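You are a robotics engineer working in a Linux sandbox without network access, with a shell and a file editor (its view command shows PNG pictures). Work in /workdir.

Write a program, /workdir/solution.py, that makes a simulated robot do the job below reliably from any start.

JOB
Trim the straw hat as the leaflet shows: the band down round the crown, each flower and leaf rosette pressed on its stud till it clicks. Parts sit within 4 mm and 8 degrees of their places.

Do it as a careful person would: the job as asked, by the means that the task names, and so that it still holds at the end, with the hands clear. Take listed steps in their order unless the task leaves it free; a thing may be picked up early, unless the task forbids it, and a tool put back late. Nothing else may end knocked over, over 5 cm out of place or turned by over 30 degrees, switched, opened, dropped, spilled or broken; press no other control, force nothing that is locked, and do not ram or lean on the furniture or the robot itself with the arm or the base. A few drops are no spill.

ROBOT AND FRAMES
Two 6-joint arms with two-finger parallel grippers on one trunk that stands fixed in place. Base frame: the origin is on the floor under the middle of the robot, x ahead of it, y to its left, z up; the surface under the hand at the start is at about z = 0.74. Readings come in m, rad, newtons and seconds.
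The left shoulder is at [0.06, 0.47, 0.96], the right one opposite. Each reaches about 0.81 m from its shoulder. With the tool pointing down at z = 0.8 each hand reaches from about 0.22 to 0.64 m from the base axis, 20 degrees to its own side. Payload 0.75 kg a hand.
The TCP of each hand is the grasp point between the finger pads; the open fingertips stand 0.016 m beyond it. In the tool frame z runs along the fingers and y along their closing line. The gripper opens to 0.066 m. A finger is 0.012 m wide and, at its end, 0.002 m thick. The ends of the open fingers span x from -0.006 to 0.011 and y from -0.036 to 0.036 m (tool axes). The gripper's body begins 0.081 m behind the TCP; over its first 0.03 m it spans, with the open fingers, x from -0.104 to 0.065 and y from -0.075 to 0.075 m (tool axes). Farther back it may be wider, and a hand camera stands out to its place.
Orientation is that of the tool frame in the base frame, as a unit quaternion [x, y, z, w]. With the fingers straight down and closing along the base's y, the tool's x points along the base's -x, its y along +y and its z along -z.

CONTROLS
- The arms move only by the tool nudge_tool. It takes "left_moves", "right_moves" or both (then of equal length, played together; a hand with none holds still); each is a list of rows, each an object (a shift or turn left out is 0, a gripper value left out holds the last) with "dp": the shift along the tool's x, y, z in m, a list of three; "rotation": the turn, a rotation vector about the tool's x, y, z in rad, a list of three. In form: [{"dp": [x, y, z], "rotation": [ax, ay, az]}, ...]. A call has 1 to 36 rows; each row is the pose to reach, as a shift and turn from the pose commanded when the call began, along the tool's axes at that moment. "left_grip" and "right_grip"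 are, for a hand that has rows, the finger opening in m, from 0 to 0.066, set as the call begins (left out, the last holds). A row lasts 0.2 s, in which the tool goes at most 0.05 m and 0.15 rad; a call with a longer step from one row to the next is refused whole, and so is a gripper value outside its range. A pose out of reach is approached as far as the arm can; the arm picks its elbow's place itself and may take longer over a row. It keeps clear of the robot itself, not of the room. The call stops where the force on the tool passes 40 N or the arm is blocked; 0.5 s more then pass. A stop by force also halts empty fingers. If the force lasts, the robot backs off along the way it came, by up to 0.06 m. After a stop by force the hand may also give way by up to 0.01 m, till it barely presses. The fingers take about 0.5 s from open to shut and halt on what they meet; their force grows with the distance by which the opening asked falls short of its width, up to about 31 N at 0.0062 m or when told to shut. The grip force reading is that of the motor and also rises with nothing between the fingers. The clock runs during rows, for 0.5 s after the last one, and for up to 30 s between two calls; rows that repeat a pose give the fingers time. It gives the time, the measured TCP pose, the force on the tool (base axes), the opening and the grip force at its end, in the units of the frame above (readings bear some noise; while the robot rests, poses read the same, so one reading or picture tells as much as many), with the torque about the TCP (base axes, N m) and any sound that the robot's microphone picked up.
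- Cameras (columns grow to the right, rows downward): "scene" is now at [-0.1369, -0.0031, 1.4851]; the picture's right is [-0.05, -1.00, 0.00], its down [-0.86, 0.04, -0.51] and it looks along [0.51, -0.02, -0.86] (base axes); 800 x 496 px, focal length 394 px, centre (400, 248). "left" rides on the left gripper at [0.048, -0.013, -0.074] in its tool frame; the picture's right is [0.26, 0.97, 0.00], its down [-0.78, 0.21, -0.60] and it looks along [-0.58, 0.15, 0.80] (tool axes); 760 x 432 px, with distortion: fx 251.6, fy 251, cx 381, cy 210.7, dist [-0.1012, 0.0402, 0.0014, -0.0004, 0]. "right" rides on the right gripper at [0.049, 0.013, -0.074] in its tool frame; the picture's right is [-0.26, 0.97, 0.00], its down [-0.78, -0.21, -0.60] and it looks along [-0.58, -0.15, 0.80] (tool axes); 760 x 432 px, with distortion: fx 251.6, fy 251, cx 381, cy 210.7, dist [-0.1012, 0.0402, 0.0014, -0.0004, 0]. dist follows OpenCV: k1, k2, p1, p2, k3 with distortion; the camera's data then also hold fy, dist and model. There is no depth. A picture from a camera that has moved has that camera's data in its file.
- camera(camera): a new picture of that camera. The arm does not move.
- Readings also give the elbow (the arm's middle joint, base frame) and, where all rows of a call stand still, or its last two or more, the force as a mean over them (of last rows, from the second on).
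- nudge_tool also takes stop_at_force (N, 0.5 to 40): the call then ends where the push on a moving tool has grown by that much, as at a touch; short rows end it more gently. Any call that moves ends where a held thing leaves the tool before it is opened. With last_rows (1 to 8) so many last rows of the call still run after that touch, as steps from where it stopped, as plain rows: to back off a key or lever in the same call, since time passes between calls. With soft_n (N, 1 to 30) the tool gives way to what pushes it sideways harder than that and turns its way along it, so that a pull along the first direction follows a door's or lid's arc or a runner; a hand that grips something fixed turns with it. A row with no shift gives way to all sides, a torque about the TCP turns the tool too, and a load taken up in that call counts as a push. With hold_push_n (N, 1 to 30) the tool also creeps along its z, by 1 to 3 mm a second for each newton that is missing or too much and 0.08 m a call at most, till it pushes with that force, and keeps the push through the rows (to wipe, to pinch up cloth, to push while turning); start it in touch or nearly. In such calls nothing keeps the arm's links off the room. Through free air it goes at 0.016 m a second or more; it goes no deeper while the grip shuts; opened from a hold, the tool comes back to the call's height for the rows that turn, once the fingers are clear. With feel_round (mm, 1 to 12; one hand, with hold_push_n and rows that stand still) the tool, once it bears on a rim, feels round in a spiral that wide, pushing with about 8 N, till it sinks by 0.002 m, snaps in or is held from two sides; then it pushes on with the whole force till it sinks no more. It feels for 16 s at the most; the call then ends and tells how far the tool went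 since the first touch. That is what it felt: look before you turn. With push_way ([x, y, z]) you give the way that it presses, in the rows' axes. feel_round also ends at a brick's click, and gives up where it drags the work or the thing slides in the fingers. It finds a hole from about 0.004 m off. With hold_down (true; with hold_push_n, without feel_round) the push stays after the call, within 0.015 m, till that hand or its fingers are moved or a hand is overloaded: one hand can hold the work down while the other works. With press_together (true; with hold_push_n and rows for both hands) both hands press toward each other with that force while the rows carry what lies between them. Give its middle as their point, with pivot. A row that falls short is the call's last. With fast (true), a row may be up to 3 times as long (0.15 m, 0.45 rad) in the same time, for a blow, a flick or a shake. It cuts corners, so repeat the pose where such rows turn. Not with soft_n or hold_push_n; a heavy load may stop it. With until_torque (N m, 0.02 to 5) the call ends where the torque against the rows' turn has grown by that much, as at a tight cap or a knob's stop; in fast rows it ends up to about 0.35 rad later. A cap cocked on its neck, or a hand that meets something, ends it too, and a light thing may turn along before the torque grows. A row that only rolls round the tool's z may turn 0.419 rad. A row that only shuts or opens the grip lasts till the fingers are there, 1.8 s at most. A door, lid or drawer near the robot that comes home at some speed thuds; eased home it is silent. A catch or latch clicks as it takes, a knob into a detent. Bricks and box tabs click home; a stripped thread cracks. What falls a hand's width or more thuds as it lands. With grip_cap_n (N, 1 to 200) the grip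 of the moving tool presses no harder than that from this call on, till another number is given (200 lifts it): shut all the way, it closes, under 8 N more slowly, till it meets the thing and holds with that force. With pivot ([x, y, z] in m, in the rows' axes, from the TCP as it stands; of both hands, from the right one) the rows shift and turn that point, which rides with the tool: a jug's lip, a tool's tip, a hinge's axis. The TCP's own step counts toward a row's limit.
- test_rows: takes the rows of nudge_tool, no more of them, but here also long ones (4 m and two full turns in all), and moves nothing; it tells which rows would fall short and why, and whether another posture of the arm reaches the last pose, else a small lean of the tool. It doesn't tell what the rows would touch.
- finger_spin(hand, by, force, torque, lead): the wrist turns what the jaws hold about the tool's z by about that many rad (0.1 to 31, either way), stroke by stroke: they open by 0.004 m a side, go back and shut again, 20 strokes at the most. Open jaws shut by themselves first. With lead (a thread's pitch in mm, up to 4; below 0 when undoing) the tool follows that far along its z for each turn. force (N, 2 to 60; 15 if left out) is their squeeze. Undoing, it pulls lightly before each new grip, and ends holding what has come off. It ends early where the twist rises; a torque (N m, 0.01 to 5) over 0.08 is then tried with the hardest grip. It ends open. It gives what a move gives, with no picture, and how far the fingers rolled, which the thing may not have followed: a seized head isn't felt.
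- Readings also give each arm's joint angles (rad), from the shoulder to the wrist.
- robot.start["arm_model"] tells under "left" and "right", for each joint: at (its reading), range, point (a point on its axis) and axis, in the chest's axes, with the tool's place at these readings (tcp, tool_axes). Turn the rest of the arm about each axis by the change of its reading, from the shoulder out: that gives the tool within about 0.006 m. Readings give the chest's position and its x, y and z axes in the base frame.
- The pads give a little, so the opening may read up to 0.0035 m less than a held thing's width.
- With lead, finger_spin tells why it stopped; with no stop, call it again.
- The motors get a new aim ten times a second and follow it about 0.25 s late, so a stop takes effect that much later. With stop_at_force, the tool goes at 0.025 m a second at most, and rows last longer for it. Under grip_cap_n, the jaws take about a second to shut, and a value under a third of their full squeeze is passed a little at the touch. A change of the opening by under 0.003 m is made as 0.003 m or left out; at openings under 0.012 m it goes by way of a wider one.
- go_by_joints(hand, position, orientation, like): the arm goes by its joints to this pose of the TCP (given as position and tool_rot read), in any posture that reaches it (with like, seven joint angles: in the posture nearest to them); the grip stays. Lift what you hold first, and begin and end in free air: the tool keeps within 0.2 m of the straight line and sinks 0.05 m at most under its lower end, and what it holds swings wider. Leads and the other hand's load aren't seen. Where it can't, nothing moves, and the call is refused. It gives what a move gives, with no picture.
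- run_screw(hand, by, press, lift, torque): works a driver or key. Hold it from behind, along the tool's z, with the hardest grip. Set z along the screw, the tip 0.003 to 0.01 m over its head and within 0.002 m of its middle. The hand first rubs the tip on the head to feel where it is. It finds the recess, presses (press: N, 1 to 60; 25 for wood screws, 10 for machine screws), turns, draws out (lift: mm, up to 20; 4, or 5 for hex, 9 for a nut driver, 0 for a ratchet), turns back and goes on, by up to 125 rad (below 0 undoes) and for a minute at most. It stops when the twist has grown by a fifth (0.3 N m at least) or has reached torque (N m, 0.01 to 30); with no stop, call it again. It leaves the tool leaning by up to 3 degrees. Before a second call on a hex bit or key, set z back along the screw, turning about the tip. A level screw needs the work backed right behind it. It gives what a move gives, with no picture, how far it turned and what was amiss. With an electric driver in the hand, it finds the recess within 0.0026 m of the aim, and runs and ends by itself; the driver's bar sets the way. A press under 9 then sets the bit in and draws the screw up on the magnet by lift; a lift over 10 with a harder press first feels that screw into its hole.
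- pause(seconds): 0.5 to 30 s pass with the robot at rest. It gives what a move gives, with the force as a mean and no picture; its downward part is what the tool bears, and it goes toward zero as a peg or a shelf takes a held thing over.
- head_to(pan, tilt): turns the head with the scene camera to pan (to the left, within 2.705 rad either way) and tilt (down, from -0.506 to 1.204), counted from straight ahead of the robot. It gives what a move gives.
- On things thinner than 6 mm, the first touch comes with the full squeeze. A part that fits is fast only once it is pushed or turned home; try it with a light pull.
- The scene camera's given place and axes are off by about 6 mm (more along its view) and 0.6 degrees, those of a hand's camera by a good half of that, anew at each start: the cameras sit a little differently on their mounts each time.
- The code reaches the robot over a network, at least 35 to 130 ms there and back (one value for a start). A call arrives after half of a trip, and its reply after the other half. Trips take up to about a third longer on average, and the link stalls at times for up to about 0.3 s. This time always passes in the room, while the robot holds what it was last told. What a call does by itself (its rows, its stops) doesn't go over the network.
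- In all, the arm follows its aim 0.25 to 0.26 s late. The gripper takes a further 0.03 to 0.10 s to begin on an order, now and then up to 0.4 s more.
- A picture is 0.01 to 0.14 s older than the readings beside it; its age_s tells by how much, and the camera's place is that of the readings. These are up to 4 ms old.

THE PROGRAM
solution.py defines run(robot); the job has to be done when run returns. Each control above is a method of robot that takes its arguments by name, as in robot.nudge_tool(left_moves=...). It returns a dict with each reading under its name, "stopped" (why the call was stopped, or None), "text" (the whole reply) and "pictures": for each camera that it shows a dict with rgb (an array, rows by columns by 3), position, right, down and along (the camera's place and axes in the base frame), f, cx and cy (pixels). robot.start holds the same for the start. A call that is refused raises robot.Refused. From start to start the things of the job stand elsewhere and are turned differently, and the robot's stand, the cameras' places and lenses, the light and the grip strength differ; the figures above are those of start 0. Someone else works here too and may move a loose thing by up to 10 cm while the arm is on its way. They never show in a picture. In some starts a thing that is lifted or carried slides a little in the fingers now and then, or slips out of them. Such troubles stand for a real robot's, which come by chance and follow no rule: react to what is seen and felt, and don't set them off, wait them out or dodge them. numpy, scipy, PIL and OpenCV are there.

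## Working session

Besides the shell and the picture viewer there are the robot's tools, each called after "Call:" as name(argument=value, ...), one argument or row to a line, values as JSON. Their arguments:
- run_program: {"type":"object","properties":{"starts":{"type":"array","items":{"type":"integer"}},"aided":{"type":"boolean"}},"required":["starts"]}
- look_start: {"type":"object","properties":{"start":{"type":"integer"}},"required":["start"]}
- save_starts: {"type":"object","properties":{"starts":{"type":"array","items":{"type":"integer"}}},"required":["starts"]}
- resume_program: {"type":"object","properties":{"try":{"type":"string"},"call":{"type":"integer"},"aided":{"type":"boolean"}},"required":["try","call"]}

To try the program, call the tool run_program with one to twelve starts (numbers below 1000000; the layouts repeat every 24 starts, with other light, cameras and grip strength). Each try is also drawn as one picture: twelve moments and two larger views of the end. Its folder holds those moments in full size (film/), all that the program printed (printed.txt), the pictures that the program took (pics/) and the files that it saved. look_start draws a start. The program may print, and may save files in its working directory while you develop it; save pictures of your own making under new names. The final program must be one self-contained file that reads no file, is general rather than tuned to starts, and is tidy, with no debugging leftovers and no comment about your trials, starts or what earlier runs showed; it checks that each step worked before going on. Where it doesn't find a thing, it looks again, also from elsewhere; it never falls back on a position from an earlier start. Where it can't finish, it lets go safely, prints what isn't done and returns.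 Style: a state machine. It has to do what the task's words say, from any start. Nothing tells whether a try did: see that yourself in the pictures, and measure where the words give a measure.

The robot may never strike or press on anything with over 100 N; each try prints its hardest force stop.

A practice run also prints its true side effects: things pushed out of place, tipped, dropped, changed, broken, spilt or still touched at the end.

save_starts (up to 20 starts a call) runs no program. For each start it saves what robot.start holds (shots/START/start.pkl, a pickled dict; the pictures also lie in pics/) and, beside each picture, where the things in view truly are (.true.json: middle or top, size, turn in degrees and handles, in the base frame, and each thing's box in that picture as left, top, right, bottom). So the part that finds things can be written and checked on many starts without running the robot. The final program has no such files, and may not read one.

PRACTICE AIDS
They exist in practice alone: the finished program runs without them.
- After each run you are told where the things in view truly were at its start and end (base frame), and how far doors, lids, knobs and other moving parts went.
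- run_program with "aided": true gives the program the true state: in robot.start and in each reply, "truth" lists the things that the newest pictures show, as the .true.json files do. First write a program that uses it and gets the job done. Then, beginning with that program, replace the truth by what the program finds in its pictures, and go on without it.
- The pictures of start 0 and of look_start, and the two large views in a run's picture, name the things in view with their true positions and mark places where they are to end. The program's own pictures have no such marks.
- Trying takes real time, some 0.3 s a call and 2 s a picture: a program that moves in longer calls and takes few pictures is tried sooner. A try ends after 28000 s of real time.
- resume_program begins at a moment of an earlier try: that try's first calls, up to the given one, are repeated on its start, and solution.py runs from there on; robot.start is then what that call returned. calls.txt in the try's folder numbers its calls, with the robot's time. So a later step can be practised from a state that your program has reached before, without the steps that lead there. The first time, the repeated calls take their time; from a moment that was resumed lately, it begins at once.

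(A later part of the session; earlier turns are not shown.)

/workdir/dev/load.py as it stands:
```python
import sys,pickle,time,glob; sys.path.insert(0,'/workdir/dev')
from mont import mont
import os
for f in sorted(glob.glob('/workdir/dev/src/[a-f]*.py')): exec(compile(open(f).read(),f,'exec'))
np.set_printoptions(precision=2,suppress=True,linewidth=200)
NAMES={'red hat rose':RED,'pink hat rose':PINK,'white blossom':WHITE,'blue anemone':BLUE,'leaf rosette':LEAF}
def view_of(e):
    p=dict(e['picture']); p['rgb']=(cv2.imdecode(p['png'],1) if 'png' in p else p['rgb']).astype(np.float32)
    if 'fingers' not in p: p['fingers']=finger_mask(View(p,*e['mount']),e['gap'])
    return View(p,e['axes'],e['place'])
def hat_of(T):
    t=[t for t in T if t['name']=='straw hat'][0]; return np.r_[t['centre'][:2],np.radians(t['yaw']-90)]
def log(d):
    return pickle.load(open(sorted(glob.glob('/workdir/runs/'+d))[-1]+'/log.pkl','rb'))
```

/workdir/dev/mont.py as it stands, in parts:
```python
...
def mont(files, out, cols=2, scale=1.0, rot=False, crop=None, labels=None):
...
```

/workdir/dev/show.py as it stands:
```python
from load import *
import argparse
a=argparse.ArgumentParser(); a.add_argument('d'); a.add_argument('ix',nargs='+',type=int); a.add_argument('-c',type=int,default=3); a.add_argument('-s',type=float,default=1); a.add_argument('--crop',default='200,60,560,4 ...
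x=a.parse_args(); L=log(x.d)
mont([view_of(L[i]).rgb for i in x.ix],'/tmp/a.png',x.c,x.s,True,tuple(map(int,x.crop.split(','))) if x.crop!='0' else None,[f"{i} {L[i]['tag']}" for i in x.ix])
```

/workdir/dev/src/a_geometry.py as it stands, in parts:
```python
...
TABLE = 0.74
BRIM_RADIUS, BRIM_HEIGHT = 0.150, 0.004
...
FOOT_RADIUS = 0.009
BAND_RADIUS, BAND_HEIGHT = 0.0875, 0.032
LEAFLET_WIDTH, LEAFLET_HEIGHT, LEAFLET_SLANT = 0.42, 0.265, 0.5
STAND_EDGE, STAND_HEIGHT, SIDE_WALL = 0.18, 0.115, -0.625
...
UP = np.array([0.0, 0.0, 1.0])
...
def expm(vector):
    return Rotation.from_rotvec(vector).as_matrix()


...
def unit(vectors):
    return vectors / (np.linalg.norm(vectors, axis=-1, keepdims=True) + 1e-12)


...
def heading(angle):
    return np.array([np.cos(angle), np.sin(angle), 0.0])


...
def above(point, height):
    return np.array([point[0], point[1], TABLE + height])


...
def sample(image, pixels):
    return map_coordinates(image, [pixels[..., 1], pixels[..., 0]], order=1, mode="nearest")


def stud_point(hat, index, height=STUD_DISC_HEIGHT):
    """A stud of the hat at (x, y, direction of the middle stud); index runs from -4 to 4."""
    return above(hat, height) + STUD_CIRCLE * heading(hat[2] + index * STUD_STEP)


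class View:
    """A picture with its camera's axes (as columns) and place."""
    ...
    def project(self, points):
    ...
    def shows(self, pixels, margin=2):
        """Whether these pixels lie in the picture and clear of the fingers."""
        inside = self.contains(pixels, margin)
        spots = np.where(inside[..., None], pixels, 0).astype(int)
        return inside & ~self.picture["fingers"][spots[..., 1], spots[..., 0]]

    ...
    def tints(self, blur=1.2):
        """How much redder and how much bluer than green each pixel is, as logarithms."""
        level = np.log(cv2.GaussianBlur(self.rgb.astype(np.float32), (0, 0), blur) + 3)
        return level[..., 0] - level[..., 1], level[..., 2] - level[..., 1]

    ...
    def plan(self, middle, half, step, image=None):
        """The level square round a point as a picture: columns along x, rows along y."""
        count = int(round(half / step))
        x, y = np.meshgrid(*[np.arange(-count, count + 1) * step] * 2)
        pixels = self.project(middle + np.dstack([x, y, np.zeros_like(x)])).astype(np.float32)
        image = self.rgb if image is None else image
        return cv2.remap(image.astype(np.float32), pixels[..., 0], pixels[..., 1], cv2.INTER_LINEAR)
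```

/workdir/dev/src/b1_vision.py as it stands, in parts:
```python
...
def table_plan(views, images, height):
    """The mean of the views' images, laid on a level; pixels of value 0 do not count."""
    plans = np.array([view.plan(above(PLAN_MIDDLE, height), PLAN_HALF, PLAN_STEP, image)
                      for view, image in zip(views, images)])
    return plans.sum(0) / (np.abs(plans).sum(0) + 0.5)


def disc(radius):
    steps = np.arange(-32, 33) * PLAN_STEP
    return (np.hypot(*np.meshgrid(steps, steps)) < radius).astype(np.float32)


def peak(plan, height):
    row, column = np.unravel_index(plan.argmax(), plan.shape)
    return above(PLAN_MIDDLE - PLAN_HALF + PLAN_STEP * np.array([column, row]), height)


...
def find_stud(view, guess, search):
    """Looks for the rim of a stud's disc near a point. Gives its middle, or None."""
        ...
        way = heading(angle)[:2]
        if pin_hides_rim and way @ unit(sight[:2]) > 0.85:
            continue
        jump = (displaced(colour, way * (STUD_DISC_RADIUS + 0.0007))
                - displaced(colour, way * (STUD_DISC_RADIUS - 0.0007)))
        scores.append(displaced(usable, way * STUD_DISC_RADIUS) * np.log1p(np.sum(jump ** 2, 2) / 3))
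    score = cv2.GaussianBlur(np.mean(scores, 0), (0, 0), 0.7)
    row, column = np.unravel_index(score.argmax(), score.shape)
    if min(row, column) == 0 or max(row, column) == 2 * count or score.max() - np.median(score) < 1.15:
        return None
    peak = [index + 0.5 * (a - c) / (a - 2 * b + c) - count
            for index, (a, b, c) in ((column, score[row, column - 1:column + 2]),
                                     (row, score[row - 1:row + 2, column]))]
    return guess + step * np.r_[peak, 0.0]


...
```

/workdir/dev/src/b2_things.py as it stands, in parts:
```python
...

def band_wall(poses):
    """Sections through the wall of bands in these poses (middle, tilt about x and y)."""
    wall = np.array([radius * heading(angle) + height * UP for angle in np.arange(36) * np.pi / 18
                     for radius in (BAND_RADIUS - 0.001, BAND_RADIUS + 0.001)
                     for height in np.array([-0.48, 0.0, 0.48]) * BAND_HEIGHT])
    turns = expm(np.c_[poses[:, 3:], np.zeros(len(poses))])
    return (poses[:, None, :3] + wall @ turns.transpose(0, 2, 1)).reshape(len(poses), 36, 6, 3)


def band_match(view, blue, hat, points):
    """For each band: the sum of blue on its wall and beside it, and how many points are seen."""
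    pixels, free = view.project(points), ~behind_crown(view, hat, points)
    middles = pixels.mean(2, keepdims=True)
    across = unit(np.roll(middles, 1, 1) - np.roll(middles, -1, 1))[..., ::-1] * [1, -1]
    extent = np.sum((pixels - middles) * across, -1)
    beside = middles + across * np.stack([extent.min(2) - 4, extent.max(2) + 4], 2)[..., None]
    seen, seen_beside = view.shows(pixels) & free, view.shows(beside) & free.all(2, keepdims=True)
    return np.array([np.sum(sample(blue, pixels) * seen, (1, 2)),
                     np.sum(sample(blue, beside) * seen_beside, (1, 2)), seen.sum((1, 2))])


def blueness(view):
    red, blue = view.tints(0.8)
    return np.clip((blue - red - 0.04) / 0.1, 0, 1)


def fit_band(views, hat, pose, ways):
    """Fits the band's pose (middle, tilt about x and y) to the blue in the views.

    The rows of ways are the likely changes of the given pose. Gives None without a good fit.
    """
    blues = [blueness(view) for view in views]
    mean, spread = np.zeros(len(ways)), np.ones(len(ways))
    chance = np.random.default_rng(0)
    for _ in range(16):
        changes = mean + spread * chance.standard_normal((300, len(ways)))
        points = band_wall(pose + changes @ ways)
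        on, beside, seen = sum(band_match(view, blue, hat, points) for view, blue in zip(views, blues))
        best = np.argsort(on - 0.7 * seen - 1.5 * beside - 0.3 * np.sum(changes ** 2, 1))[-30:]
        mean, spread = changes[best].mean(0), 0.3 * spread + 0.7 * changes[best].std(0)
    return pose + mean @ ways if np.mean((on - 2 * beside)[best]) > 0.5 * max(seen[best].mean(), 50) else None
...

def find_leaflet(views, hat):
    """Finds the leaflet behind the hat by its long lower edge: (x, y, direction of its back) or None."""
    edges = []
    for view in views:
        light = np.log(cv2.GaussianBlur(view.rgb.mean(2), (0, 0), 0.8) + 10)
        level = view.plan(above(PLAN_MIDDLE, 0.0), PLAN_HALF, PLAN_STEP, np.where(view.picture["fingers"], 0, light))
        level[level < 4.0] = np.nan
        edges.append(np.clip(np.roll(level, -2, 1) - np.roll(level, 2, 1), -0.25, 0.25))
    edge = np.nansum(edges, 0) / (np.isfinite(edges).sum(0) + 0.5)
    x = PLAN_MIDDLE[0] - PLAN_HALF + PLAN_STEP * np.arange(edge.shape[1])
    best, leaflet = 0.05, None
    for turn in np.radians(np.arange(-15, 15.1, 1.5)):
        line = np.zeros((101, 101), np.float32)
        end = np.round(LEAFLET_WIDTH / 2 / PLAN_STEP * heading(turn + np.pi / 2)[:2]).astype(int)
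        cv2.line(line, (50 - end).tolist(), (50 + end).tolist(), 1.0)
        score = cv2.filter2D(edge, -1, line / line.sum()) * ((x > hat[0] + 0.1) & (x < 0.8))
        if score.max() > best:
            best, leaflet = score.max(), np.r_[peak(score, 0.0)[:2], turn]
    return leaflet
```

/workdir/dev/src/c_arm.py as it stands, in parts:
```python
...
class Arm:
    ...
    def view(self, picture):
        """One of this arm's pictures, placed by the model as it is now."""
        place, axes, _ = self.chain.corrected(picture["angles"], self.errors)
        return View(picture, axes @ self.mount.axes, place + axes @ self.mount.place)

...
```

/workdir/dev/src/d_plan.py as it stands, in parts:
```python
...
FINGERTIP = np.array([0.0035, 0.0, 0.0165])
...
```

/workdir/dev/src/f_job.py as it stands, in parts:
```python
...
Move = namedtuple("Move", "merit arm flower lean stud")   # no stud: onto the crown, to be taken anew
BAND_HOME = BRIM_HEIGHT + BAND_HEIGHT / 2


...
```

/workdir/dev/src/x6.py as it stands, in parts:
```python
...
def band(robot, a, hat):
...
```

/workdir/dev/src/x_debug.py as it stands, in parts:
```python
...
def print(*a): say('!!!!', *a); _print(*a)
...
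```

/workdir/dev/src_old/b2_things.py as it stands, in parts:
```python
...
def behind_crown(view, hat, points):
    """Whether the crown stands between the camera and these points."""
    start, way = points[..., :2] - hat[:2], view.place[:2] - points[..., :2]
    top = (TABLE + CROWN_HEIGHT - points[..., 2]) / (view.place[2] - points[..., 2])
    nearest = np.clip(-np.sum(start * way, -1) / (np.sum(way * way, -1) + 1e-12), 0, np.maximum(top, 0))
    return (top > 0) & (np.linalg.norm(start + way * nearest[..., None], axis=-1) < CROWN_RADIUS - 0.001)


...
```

```bash
cd /workdir/dev; python - <<'E'
s=open('src/b2_things.py').read()
a=s.index('def band_wall'); b=s.index('def find_leaflet')
new='''def band_wall(poses):
    """Sections through the wall of bands in these poses (middle, tilt about x and y)."""
    wall = np.array([radius * heading(angle) + height * UP for angle in np.arange(48) * np.pi / 24
                     for radius in (BAND_RADIUS - 0.001, BAND_RADIUS + 0.001)
                     for height in (-BAND_HEIGHT / 2, BAND_HEIGHT / 2)])
    turns = expm(np.c_[poses[:, 3:], np.zeros(len(poses))])
    return (poses[:, None, :3] + wall @ turns.transpose(0, 2, 1)).reshape(len(poses), 48, 4, 3)


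def band_colours(view):
    """How blue each pixel is, from 0 to 1, and the logarithm of its red."""
    red, blue = view.tints(0.8)
    return np.clip((blue - red - 0.04) / 0.1, 0, 1), np.log(cv2.GaussianBlur(view.rgb[..., 0], (0, 0), 0.8) + 10)


def band_match(view, colours, hat, walls, reach):
    """For each band: how many of its edge points part dark blue from something lighter, and how many show.

    The two sides are compared at reach pixels from the edge.
    """
    blue, light = colours
    pixels = view.project(walls)
    middles = pixels.mean(2, keepdims=True)
    across = unit(np.roll(middles, 1, 1) - np.roll(middles, -1, 1))[..., ::-1] * [1, -1]
    extent = np.sum((pixels - middles) * across, -1)
    edges = np.stack([extent.min(2), extent.max(2)], 2)[..., None]
    outer = middles + across * (edges + np.sign(edges) * reach)
    inner = middles + across * (edges - np.sign(edges) * np.minimum(reach, np.abs(edges)))
    seen = view.shows(outer) & view.shows(inner) & ~behind_crown(view, hat, walls.mean(2, keepdims=True))
    contrast = np.tanh(np.maximum(sample(light, outer) - sample(light, inner), 0) / 0.4)
    return np.array([np.sum(contrast * (0.3 + 0.7 * sample(blue, inner)) * seen, (1, 2)), seen.sum((1, 2))])


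def fit_band(views, hat, pose, doubt):
    """Fits the band's pose (middle, tilt about x and y) to its edges in the views; None without a good fit."""
    colours = [band_colours(view) for view in views]
    mean, spread = np.zeros(5), np.eye(5)
    chance = np.random.default_rng(0)
    for reach in np.geomspace(8, 1.5, 16):
        changes = chance.multivariate_normal(mean, spread, 200)
        walls = band_wall(pose + changes * doubt)
        match, seen = sum(band_match(view, colour, hat, walls, reach) for view, colour in zip(views, colours))
        best = np.argsort(match - 0.1 * seen - 0.1 * np.sum(changes ** 2, 1))[-25:]
        spread = 0.4 * spread + 0.6 * (changes[best] - mean).T @ (changes[best] - mean) / 25
        mean = changes[best].mean(0)
    fit_band.q = match[best].mean(), seen[best].mean()
    return pose + mean * doubt if match[best].mean() > 0.35 * max(seen[best].mean(), 30) else None


def find_band(views, hat):
    """Looks on the crown and all over the table for the band. Gives its pose, or None."""
    ring = 6 * disc(BAND_RADIUS + 0.006) - 6 * disc(BAND_RADIUS - 0.006) - disc(BAND_RADIUS + 0.03)
    marks = [view.marks(band_colours(view)[0] > 0.5) for view in views]
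    middles = [peak(cv2.filter2D(np.maximum(table_plan(views, marks, height), 0), -1, ring), height)
               for height in (0.016, 0.04, 0.08)]
    for middle in middles + [above(hat, BAND_HOME), above(hat, 0.065)]:
        pose = fit_band(views, hat, np.r_[middle, 0, 0], [0.01, 0.01, 0.01, 0.12, 0.12])
        if pose is not None:
            return pose
    return None


'''
open('src/b2_things.py','w').write(s[:a]+new+s[b:])
s=open('src/a_geometry.py').read()
s=s.replace("BAND_RADIUS, BAND_HEIGHT = 0.0875, 0.032\n","BAND_RADIUS, BAND_HEIGHT, BAND_HOME = 0.0875, 0.032, 0.020\n")
open('src/a_geometry.py','w').write(s)
s=open('src/f_job.py').read()
s=s.replace("BAND_HOME = BRIM_HEIGHT + BAND_HEIGHT / 2\n","")
open('src/f_job.py','w').write(s)
E
cat > m.py <<'E'
from load import *
L=log('020*')
def show(tag,f,t0): print(tag,None if f is None else f*[1e3,1e3,1e3,57,57],np.array(fit_band.q),'%.2f'%(fit_band.q[0]/fit_band.q[1]),'%.1fs'%(time.time()-t0))
V=[view_of(L[i]) for i in (21,22)]; hat=L[21]['hat']
p,R=L[21]['p'],L[21]['R']
mid=p+R@(FINGERTIP+[0,BAND_RADIUS,0])-0.004*UP
print('true 492 -3 868')
for vs in (V,V[:1],V[1:]):
  for d in ([0,0,0,0,0],[.008,-.008,0.005,0.05,0],[-.01,0.005,-.008,0,.1]):
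    t=time.time(); show('held',fit_band(vs,hat,np.r_[mid,0,0]+d,[0.008, 0.008, 0.006, 0.06, 0.06]),t)
print('true ~400 272 756')
for d in ([0,0,0,0,0],[.015,-.015,0,0,0]):
    t=time.time(); show('hover',fit_band([view_of(L[20])],hat,np.r_[.404,.274,.756,0,0]+d,[0.012, 0.012, 0.004, 0.04, 0.04]),t)
V=[view_of(L[i]) for i in range(23,27)]
print('true 503 -2 807 tilt 15')
for h in (0.02,0.045,0.065):
    t=time.time(); show('crown',fit_band(V,hat,np.r_[above(hat,h),0,0],[0.01, 0.01, 0.01, 0.12, 0.12]),t)
for r in (range(27,43),range(43,59),range(27,35)):
    V=[view_of(L[i]) for i in r]; t=time.time(); show('find',find_band(V,hat),t)
V=[view_of(L[i]) for i in range(27,43)]
for c in ([.4,.5,.756],[.5,.55,.756],[.3,-.3,.756],[.7,0,.8],[.6,.24,.756]):
    t=time.time(); show('false',fit_band(V,hat,np.r_[c,0,0],[0.01, 0.01, 0.01, 0.12, 0.12]),t)
E
python m.py
```

```text
true 492 -3 868
held [491.7   -3.71 867.75   0.6    0.28] [ 59.39 118.04] 0.50 0.3s
held [491.71  -3.69 867.76   0.61   0.27] [ 59.29 117.84] 0.50 0.3s
held [491.68  -3.69 867.74   0.54   0.31] [ 59.26 118.08] 0.50 0.3s
held [492.8   -5.45 865.38  -1.34   0.97] [26.34 37.  ] 0.71 0.2s
held [492.77  -5.49 865.32  -1.31   0.89] [26.11 37.  ] 0.71 0.2s
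held [492.78  -5.43 865.41  -1.3    0.96] [26.18 37.  ] 0.71 0.2s
held [492.68  21.87 863.18   1.85   0.09] [55.89 90.92] 0.61 0.2s
held [492.81  21.79 863.27   1.92   0.08] [55.81 90.96] 0.61 0.2s
held [492.66  22.09 863.09   1.85   0.06] [55.96 91.  ] 0.61 0.2s
true ~400 272 756
hover [403.94 272.68 755.65   0.4   -0.61] [47.57 79.  ] 0.60 0.2s
hover [403.94 272.68 755.56   0.43  -0.65] [47.44 79.  ] 0.60 0.2s
true 503 -2 807 tilt 15
crown None [ 54.99 160.16] 0.34 0.6s
crown [504.73  -1.17 806.16   0.57  13.76] [ 76.57 178.4 ] 0.43 0.6s
crown [504.47  -1.11 806.41   0.62  13.8 ] [ 77.11 179.92] 0.43 0.6s
find [504.73  -1.14 806.63   0.74  13.8 ] [227.3  547.12] 0.42 7.2s
find [505.34  -1.68 806.06   0.35  14.08] [153.8  355.92] 0.43 4.8s
find [505.07  -1.18 807.68   0.57  12.27] [ 89.26 237.88] 0.38 2.4s
false None [ 67.04 293.12] 0.23 2.4s
false None [ 73.93 250.28] 0.30 2.5s
false None [ 39.21 242.28] 0.16 2.4s
false None [ 55.91 732.24] 0.08 2.3s
false None [ 41.02 575.8 ] 0.07 2.4s
```

```bash
cd /workdir/dev; cat > m.py <<'E'
from load import *
import load
L=log('020*'); hat=L[21]['hat']
V=[view_of(L[i]) for i in range(27,43)]
src=open('src/b2_things.py').read().replace("if match[best].mean() > 0.35","if match[best].mean() > -0.35")
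exec(src,load.__dict__)
f=load.fit_band(V,hat,np.r_[.5,.55,.756,0,0],[0.01, 0.01, 0.01, 0.12, 0.12]); print(f*1000)
g=load.fit_band(V,hat,np.r_[.5,0,.806,0,0],[0.01, 0.01, 0.01, 0.12, 0.12]); print(g*1000)
ims=[];lab=[]
for v in V:
    a=band_match(v,band_colours(v),hat,band_wall(f[None]),1.5)[:,0]; b=band_match(v,band_colours(v),hat,band_wall(g[None]),1.5)[:,0]
    print(a,b)
    if a[1]>25 and len(ims)<4:
        im=v.rgb.clip(0,255).astype(np.uint8).copy()
        for pose,c in ((f,(255,0,0)),(g,(0,255,0))):
          for q in v.project(band_wall(pose[None])[0][:,[0,1]].reshape(-1,3)):
            if abs(q).max()<2000: cv2.circle(im,tuple((q+.5).astype(int).tolist()),1,c,-1)
        ims.append(im); lab.append('')
mont(ims,'/tmp/a.png',2,1,True,None,lab)
E
rm -f /tmp/a.png; python m.py
```

```text
[ 510.69  567.83  752.37 -582.52    6.02]
[504.69  -1.08 806.58  12.59 242.65]
[19.64 44.  ] [10.45 26.  ]
[39.3 75. ] [ 5.49 19.  ]
[15.02 36.  ] [20.39 48.  ]
[0. 0.] [ 4.07 21.  ]
[0. 0.] [11.69 27.  ]
[0. 0.] [ 7.65 22.  ]
[0. 0.] [20.85 55.  ]
[0. 0.] [ 4.97 21.  ]
[0. 0.] [19.86 43.  ]
[ 2.41 96.  ] [20.36 53.  ]
[0. 0.] [20.1 37. ]
[0. 0.] [15.96 30.  ]
[0. 0.] [18.06 35.  ]
[0. 0.] [15.55 49.  ]
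[0. 0.] [18.92 34.  ]
[0. 0.] [14.13 31.  ]
```

View /tmp/a.png

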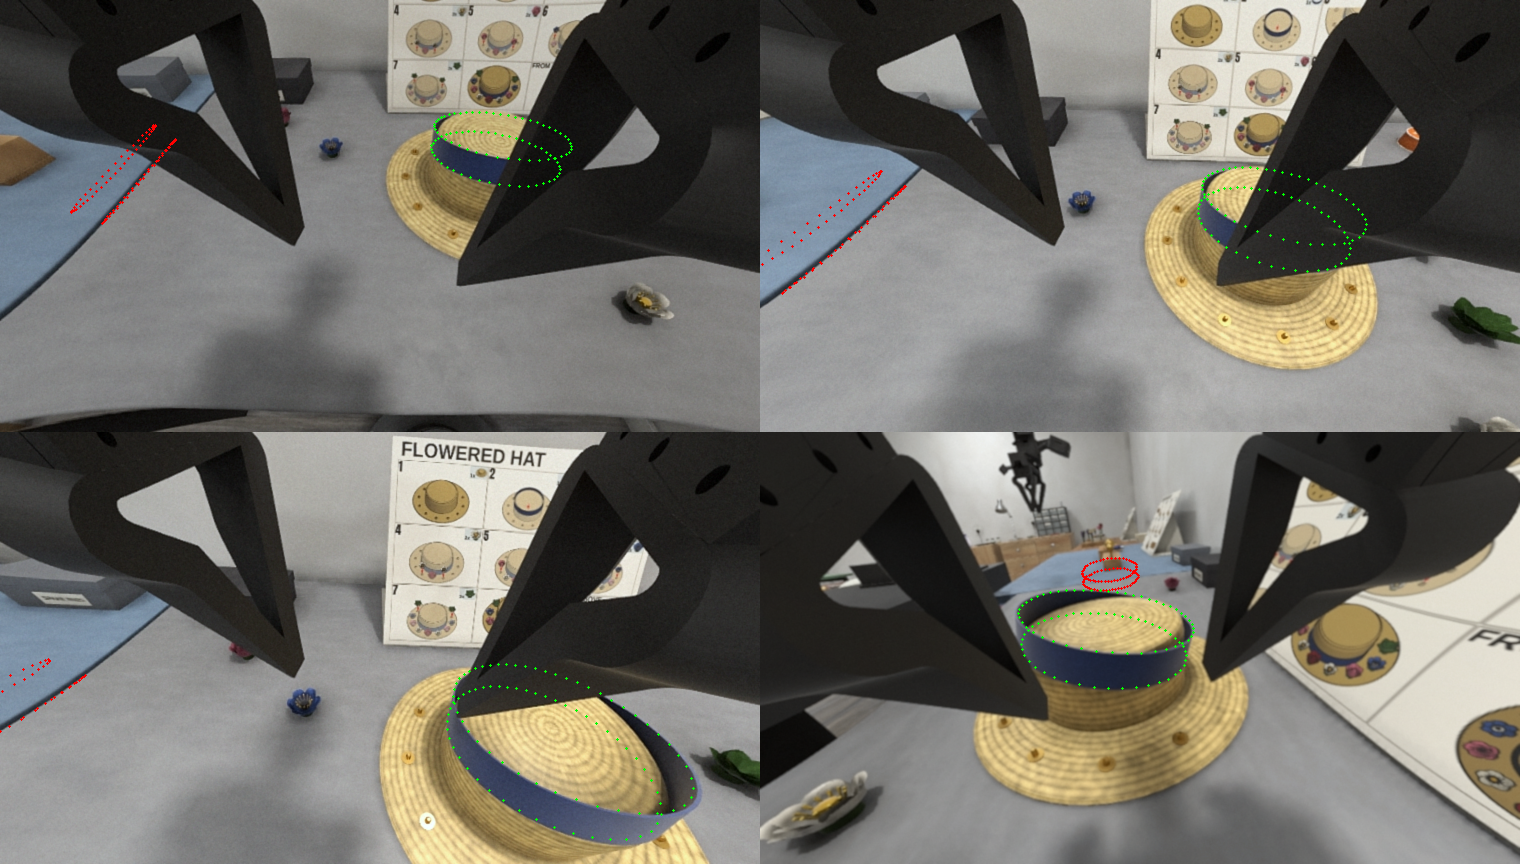

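```bash
cd /workdir/dev; python - <<'E'
s=open('src/b2_things.py').read()
s=s.replace("""        best = np.argsort(match - 0.1 * seen - 0.1 * np.sum(changes ** 2, 1))[-25:]
""","""        sunk = np.maximum(TABLE - 0.003 - walls[..., 2].min((1, 2)), 0)
        best = np.argsort(match - seen * (0.1 + 20 * sunk) - 0.1 * np.sum(changes ** 2, 1))[-25:]
""").replace("> 0.35 * max(seen","> 0.3 * max(seen")
s=s.replace("""    middles = [peak(cv2.filter2D(np.maximum(table_plan(views, marks, height), 0), -1, ring), height)
               for height in (0.016, 0.04, 0.08)]
    for middle in middles + [above(hat, BAND_HOME), above(hat, 0.065)]:
        pose = fit_band(views, hat, np.r_[middle, 0, 0], [0.01, 0.01, 0.01, 0.12, 0.12])
        if pose is not None:
            return pose
    return None
""","""    middles = [peak(cv2.filter2D(np.maximum(table_plan(views, marks, height), 0), -1, ring), height)
               for height in (0.016, 0.04, 0.08)]
    for middle in middles + [above(hat, 0.06), above(hat, BAND_HOME)]:
        near = sorted(views, key=lambda view: np.linalg.norm(view.place - middle))[:8]
        pose = fit_band(near, hat, np.r_[middle, 0, 0], [0.01, 0.01, 0.01, 0.12, 0.12])
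        if pose is not None:
            return pose
    return None
""")
open('src/b2_things.py','w').write(s)
E
cat > m.py <<'E'
from load import *
L=log('020*')
def show(tag,f,t0): print(tag,None if f is None else f*[1e3,1e3,1e3,57,57],np.array(fit_band.q),'%.2f'%(fit_band.q[0]/max(fit_band.q[1],1)),'%.1fs'%(time.time()-t0))
hat=L[21]['hat']
for r in (range(27,43),range(43,59),range(27,35),range(0,20)):
    V=[view_of(L[i]) for i in r]; t=time.time(); show('find',find_band(V,hat),t)
V=[view_of(L[i]) for i in range(27,43)]
for c in ([.4,.5,.756],[.5,.55,.756],[.4,.55,.78],[.45,.47,.756]):
    t=time.time(); show('false',fit_band(V,hat,np.r_[c,0,0],[0.01, 0.01, 0.01, 0.12, 0.12]),t)
for d in sorted(glob.glob('/workdir/runs/017*')):
    L=log(d.split('/')[-1]); T=L[0]['truth']
    hat=hat_of([t for e in L for t in e['truth']])
    b=[t for e in L for t in e['truth'] if t['name']=='blue hat band'][0]
    V=[view_of(e) for e in L]; t=time.time(); show(d[-7:]+str(b['centre']),find_band(V,hat),t)
L=log('015*'); hat=hat_of(L[21]['truth'])
for i in range(16,22):
    b=[t for t in L[i]['truth'] if t['name']=='blue hat band'][0]; t=time.time()
    show(L[i]['tag']+str(b['centre']),fit_band([view_of(L[i])],hat,np.r_[b['centre'],0,0],[0.008, 0.008, 0.006, 0.06, 0.06]),t)
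print(hat)
E
python m.py
```

```text
find [504.68  -1.26 806.09   0.51  14.27] [115.4  286.52] 0.40 3.9s
find [505.67  -1.65 806.49   0.5   13.69] [143.01 310.32] 0.46 2.6s
find [504.96  -1.25 807.49   0.64  12.5 ] [ 88.73 236.08] 0.38 2.5s
find [398.43 293.83 758.78   1.95   0.2 ] [ 86.74 284.32] 0.31 4.0s
false None [ 41.91 209.6 ] 0.20 2.5s
false None [ 23.71 210.32] 0.11 2.5s
false None [ 23.67 190.76] 0.12 2.5s
false None [ 54.85 218.08] 0.25 2.5sTraceback (most recent call last):
  File "/workdir/dev/m.py", line 14, in <module>
    V=[view_of(e) for e in L]; t=time.time(); show(d[-7:]+str(b['centre']),find_band(V,hat),t)
       ~~~~~~~^^^
  File "/workdir/dev/load.py", line 9, in view_of
    if 'fingers' not in p: p['fingers']=finger_mask(View(p,*e['mount']),e['gap'])
                                                            ~^^^^^^^^^
KeyError: 'mount'
```

```bash
cd /workdir/dev; python - <<'E'
s=open('load.py').read()
s=s.replace("View(p,*e['mount']),e['gap'])","View(p,*(e.get('mount') or (e['R'].T@e['axes'],e['R'].T@(e['place']-e['p'])))),e['gap'])")
open('load.py','w').write(s)
s=open('m.py').read()
a=s.index("hat=L[21]['hat']"); b=s.index("for d in sorted")
open('m.py','w').write(s[:a]+s[b:])
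E
python m.py
```

```text
Traceback (most recent call last):
  File "/workdir/dev/m.py", line 8, in <module>
    V=[view_of(e) for e in L]; t=time.time(); show(d[-7:]+str(b['centre']),find_band(V,hat),t)
       ~~~~~~~^^^
  File "/workdir/dev/load.py", line 9, in view_of
    if 'fingers' not in p: p['fingers']=finger_mask(View(p,*(e.get('mount') or (e['R'].T@e['axes'],e['R'].T@(e['place']-e['p'])))),e['gap'])
                                                                                ~^^^^^
KeyError: 'R'
```

```bash
cd /workdir; grep -E "touch|press|hold|fetch_flower" runs/020_start0/out.txt | cut -c1-210 | head -70
```

```text
t=905 call=571 pic=120 fetch_flower right red rose [ 492.6 -317.3  740. ] lean 0.42 stud 0 merit -0.1
   hold 121 True gap 0.0407 foot-nom [ 1.5  0.1 -1.9] free [ 1.5  0.1 -1.9] true (array([-5.4,  1.9,  0. ]), 0)
   hold 122 True gap 0.0407 foot-nom [ 1.1  0.2 -1.4] free [ 1.   0.2 -1.3] true (array([-6.1,  3.3, -0.8]), 0)
   hold 123 True gap 0.0407 foot-nom [ 1.2  0.2 -1.4] free [ 1.3  0.2 -1.6] true (array([-5.8,  3.3,  0.2]), 0)
   touch [ 0.1 -0.7  5.1] push 4.9 F [-1.3 -1.2  5.2]  dt 22 [ 69.  43.  86. -35.  46.  85.]
   press h 3.6 push 8.8 F [ 0.6  0.4 12.6] click 0.0405
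t=982 call=605 pic=124 fetch_flower left white blossom [ 299.3 -127.   740. ] lean 0.32 stud -1 merit -0.3
   hold 125 True gap 0.0352 foot-nom [ 1.5  0.4 -0.5] free [ 1.5  0.4 -0.5] true (array([-3.2, -3. ,  0.8]), 0)
   hold 126 True gap 0.0352 foot-nom [0.7 0.3 0.5] free [0.5 0.2 0.8] true (array([-5.9, -2.7,  0.7]), 0)
   hold 127 True gap 0.0352 foot-nom [1.  0.3 0.1] free [ 1.8  0.5 -0.9] true (array([-6.1, -2.4,  0.2]), 0)
   touch [ 0.4 -0.1  6.2] push 5.1 F [-0.3  2.   6.4]  dt 23 [ 60.  38.  94. -12.  33.  17.]
   press h 5.3 push 8.1 F [-0.9  2.1 11.1] click 0.035
t=1054 call=640 pic=128 fetch_flower right white blossom [ 524.3 -417.6  740. ] lean 0.32 stud 1 merit -0.7
   hold 129 True gap 0.0352 foot-nom [ 0.7 -0.3 -0.3] free [ 0.7 -0.3 -0.3] true (array([-5.7,  2.5,  1. ]), 0)
   hold 130 True gap 0.0352 foot-nom [-0.7 -0.   1.6] free [-1.1  0.   2.1] true (array([-1.4,  5.8,  1.7]), 0)
   hold 131 True gap 0.0352 foot-nom [-0.6 -0.1  1.6] free [ 0.4 -0.2  0.3] true (array([-1.6,  5.7,  1.9]), 0)
   touch [-0.5 -0.6  5.1] push 4.2 F [-2.5 -4.9 10.8] click dt 26 [ 56.  35. 102.  -6.  27.   4.]
t=1123 call=676 pic=132 fetch_flower left pink rose [655.8 346.8 740. ] lean 0.32 stud -2 merit -0.2
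   hold 133 True gap 0.035 foot-nom [-0.4  0.5 -0.3] free [-0.3  0.5 -0.3] true (array([-13. ,   4.6,   0.9]), 0)
   hold 134 True gap 0.035 foot-nom [-1.1  0.5  0.4] free [-5.2 -0.3  5.6] true (array([-7.3, -4.3,  0.8]), 0)
   hold 135 True gap 0.035 foot-nom [-0.9  0.4  0.3] free [-0.3  0.5 -0.5] true (array([-7.4, -4.5,  1.8]), 0)
   touch [-0.3  0.3  6. ] push 5.0 F [-2.8  1.5  8.9]  dt 22 [ 50.  37.  97.   6.  32. -28.]
   press h 4.9 push 7.5 F [-3.2  3.5 12.1] click 0.035
t=1190 call=711 pic=136 fetch_flower right pink rose [ 444.3 -422.3  740. ] lean 0.42 stud 2 merit -0.4
   hold 137 True gap 0.0359 foot-nom [ 1.1 -0.4 -0.7] free [ 1.1 -0.4 -0.7] true (array([-5.5,  0.4,  1.2]), 0)
   hold 138 True gap 0.0359 foot-nom [ 0.5 -0.4 -0.2] free [-0.8 -0.3  1.1] true (array([3.4, 4.3, 1.5]), 0)
   hold 139 True gap 0.0359 foot-nom [ 1.3 -0.4 -1. ] free [ 1.6 -0.4 -1.4] true (array([2.5, 4.4, 0.8]), 1)
   touch [-0.4 -0.6  3.7] push 4.8 F [-1.2 -1.3  8.2]  dt 25 [ 41.  36. 101.  31.  35. -79.]
   press h 2.9 push 5.8 F [-2.4 -3.6 13.1] click 0.0356
t=1263 call=748 pic=140 fetch_flower left blue anemone [562.5 238.4 740. ] lean 0.42 stud -3 merit -0.1
   hold 141 True gap 0.035 foot-nom [1.7 0.1 0.4] free [1.7 0.1 0.4] true (array([-8.1, -5.9,  1.7]), 0)
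   hold 142 False gap 0.035 foot-nom [1.7 0.1 0.4] free None true (array([-3.7, -7.1,  1. ]), 1)
   hold 143 True gap 0.035 foot-nom [ 2.3  0.3 -0.2] free [ 2.6  0.3 -0.6] true (array([-4. , -7.1,  1.3]), 0)
   touch [-0.9 -0.6  5. ] push 4.5 F [-1.6  0.7  8.3]  dt 25 [ 39.  41.  90.  26.  40. -72.]
   press h 3.8 push 5.5 F [-2.7  2.1 12.5] click 0.0348
t=1330 call=784 pic=144 fetch_flower right blue anemone [ 278.7 -416.5  740. ] lean 0.42 stud 3 merit -0.4
   hold 145 True gap 0.0356 foot-nom [ 1.5 -0.  -1.8] free [ 1.5 -0.  -1.8] true (array([2.9, 1. , 0.1]), 0)
   hold 146 False gap 0.0356 foot-nom [ 1.5 -0.  -1.8] free None true (array([4.5, 4.8, 0.2]), 1)
   hold 147 True gap 0.0354 foot-nom [ 1.5 -0.  -1.8] free [ 1.6 -0.  -1.9] true (array([ 3.6,  5.2, -0.3]), 0)
   touch [-0.6  0.1  4.2] push 4.6 F [-2.4 -2.1  8.7]  dt 26 [ 35.  41.  89.  28.  43. -80.]
   press h 3.0 push 7.2 F [-2.3 -1.7 13.3] click 0.0354
t=1402 call=822 pic=148 fetch_flower right leaf rosette [ 493.7 -233.5  740. ] lean 0.42 stud 4 merit -0.1
   hold 149 True gap 0.0396 foot-nom [ 1.6  1.5 -1. ] free [ 1.5  1.5 -0.9] true (array([-5.6,  3.3,  0.2]), 1)
   hold 150 True gap 0.0396 foot-nom [ 1.5  1.4 -0.6] free [ 1.4  1.4 -0.5] true (array([ 6.6,  1.1, -0.1]), 1)
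   hold 151 True gap 0.0396 foot-nom [ 3.7  1.3 -3.7] free [ 4.1  1.2 -4.1] true (array([6.6, 1.6, 0.6]), 1)
   hold 152 True gap 0.0396 foot-nom [ 1.8  1.5 -1. ] free [ 1.7  1.5 -1. ] true (array([-0.7,  6.7,  0.5]), 0)
   touch [ 1.1 -0.1 74.3] push 5.9 F [-1.3 -1.8 11.3]  dt 20 [55. 37. 83. -4. 39.  2.]
t=1472 call=860 pic=153 fetch_flower left leaf rosette [398.6 -18.9 816. ] lean 0.42 stud -4 merit 7.0
   hold 154 True gap 0.0392 foot-nom [ 1.9 -1.5 -0. ] free [ 1.9 -1.5  0. ] true (array([-4.3, -3.6,  1.6]), 0)
   hold 155 True gap 0.0392 foot-nom [ 2.3 -1.4 -0.4] free [ 2.3 -1.4 -0.4] true (array([  1.6, -10.2,   0.5]), 0)
   hold 156 True gap 0.0392 foot-nom [ 2.1 -1.4 -0.2] free [ 1.8 -1.5  0.1] true (array([  1.4, -10.1,   0.7]), 0)
   touch [-2.2 -0.8  4.4] push -2.0 F [-4.4  1.9  3.4] click dt 20 [ 34.  59.  53.  21.  70. -95.]
t=1539 call=898 pic=157 fetch_flower right leaf rosette [ 393.8 -202.   740. ] lean 0.42 stud 4 merit -0.3
   hold 158 True gap 0.0407 foot-nom [ 3.1 -0.2 -1.6] free [ 3.1 -0.2 -1.6] true (array([ 7. ,  2.7, -0.5]), 0)
   hold 159 False gap 0.0407 foot-nom [ 3.1 -0.2 -1.6] free None true (array([ 9.7,  0.8, -0.4]), 0)
   hold 160 True gap 0.0407 foot-nom [ 3.1 -0.1 -1.8] free [ 3.4 -0.1 -2.1] true (array([ 9. ,  0.2, -0.9]), 0)
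   touch [-0.5  0.4  3.2] push 4.7 F [0.5 0.6 5.6] click dt 21 [  32.   60.   51.   21.   73. -100.]
```

```bash
cd /workdir/dev; rm -f /tmp/a.png; python show.py '020*' 151 156 160 142 143 159 -c 3 -s 2 --crop 250,80,530,340
```

```text
(no output)
```

View /tmp/a.png

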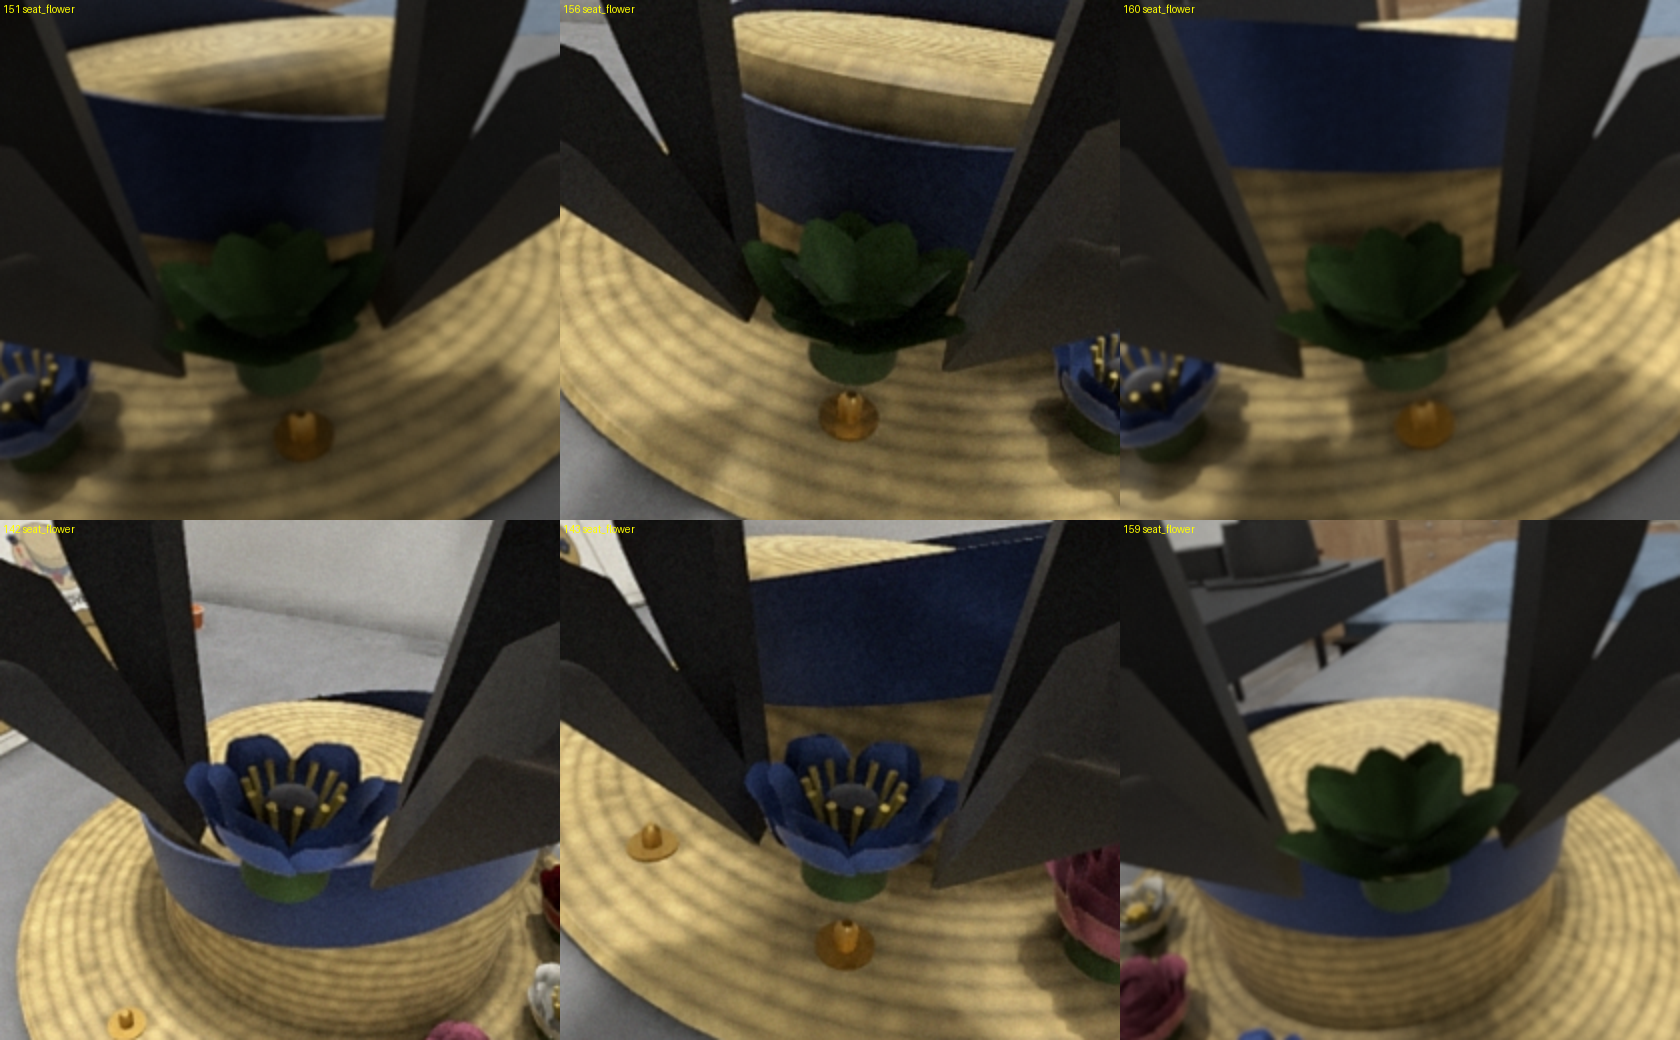

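```bash
cd /workdir/dev; cat > m.py <<'E'
from load import *
import load
src=open('src/b1_vision.py').read().replace("    if min(row, column) == 0 or max(row, column) == 2 * count or score.max() - np.median(score) < 1.15:","    find_stud.q=(score.max()-np.median(score),(column-count)*.4,(row-count)*.4,usable.mean())\n    if min(row, column) == 0 or max(row, column) == 2 * count or score.max() - np.median(score) < 1.15:")
exec(src,load.__dict__)
L=log('020*')
for i,s in ((123,0),(127,-1),(131,1),(135,-2),(139,2),(143,-3),(147,3),(151,4),(156,-4),(160,4)):
    v=view_of(L[i]); g=stud_point(L[i]['hat'],s)
    r=load.find_stud(v,g,0.008); q=load.find_stud.q
    load.find_stud(v,stud_point(L[i]['hat'],s-0.45*np.sign(s+.1)*-1),0.008)
    print(i,r is not None,np.array(q),'beside',np.array(load.find_stud.q))
E
python m.py
```

```text
123 True [ 4.09 -0.4   0.4   0.9 ] beside [0.24 0.   8.   0.97]
127 True [ 3.83 -0.4  -1.2   0.9 ] beside [ 0.2  2.  -7.2  1. ]
131 True [3.86 0.8  0.   0.89] beside [ 0.15  4.   -0.8   1.  ]
135 True [ 3.59 -0.8  -0.4   0.9 ] beside [ 0.15 -6.4  -1.6   1.  ]
139 True [ 3.22  0.   -0.4   0.96] beside [ 0.14 -5.2   8.    1.  ]
143 True [ 3.82 -0.8   0.    0.92] beside [ 0.24 -5.2   2.    0.95]
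147 True [4.28 0.8  0.4  0.89] beside [ 0.31 -7.6   7.2   0.97]
151 False [ 0.96 -4.   -4.    0.67] beside [0.17 5.2  5.6  0.96]
156 True [ 3.49 -0.8   0.8   0.84] beside [ 0.2  -6.8   6.4   0.96]
160 True [4.13 0.8  1.2  0.86] beside [ 0.28 -8.   -8.    1.  ]
```

```bash
cd /workdir/dev; cat > m.py <<'E'
from load import *
L=log('020*'); ims=[]
for i,s in ((151,4),(160,4)):
    v=view_of(L[i]); g=stud_point(L[i]['hat'],s); p=v.plan(g,0.019,0.0004); print(L[i]['hat']*1000,L[i-1]['hat']*1000,[t['centre'] for t in L[i]['truth'] if t['name']=='straw hat'],np.percentile(p[...,0],[5,25,50,75]))
    ims.append(p*2)
mont(ims,'/tmp/a.png',2,4,False,None,['',''])
E
rm -f /tmp/a.png; python m.py; grep -n -A8 "pic=148" ../runs/020_start0/out.txt | cut -c1-200
```

```text
[ 440.07  -17.25 3198.76] [ 441.52  -15.64 3198.76] [[0.434, -0.013, 0.778]] [28.75 53.06 69.12 77.89]
[ 438.72  -15.1  3198.76] [ 438.96  -17.1  3198.76] [[0.433, -0.011, 0.778]] [35.81 70.   83.84 95.18]
104:t=1402 call=822 pic=148 fetch_flower right leaf rosette [ 493.7 -233.5  740. ] lean 0.42 stud 4 merit -0.1
105-   hold 149 True gap 0.0396 foot-nom [ 1.6  1.5 -1. ] free [ 1.5  1.5 -0.9] true (array([-5.6,  3.3,  0.2]), 1)
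106-t=1420 call=831 pic=150 seat_flower
107-   hold 150 True gap 0.0396 foot-nom [ 1.5  1.4 -0.6] free [ 1.4  1.4 -0.5] true (array([ 6.6,  1.1, -0.1]), 1)
108-   hold 151 True gap 0.0396 foot-nom [ 3.7  1.3 -3.7] free [ 4.1  1.2 -4.1] true (array([6.6, 1.6, 0.6]), 1)
109-!!!! seat_flower: the stud is not where it was
110-t=1435 call=838 pic=152 recover
111-t=1435 call=838 pic=152 set_down
112-   hold 152 True gap 0.0396 foot-nom [ 1.8  1.5 -1. ] free [ 1.7  1.5 -1. ] true (array([-0.7,  6.7,  0.5]), 0)
```

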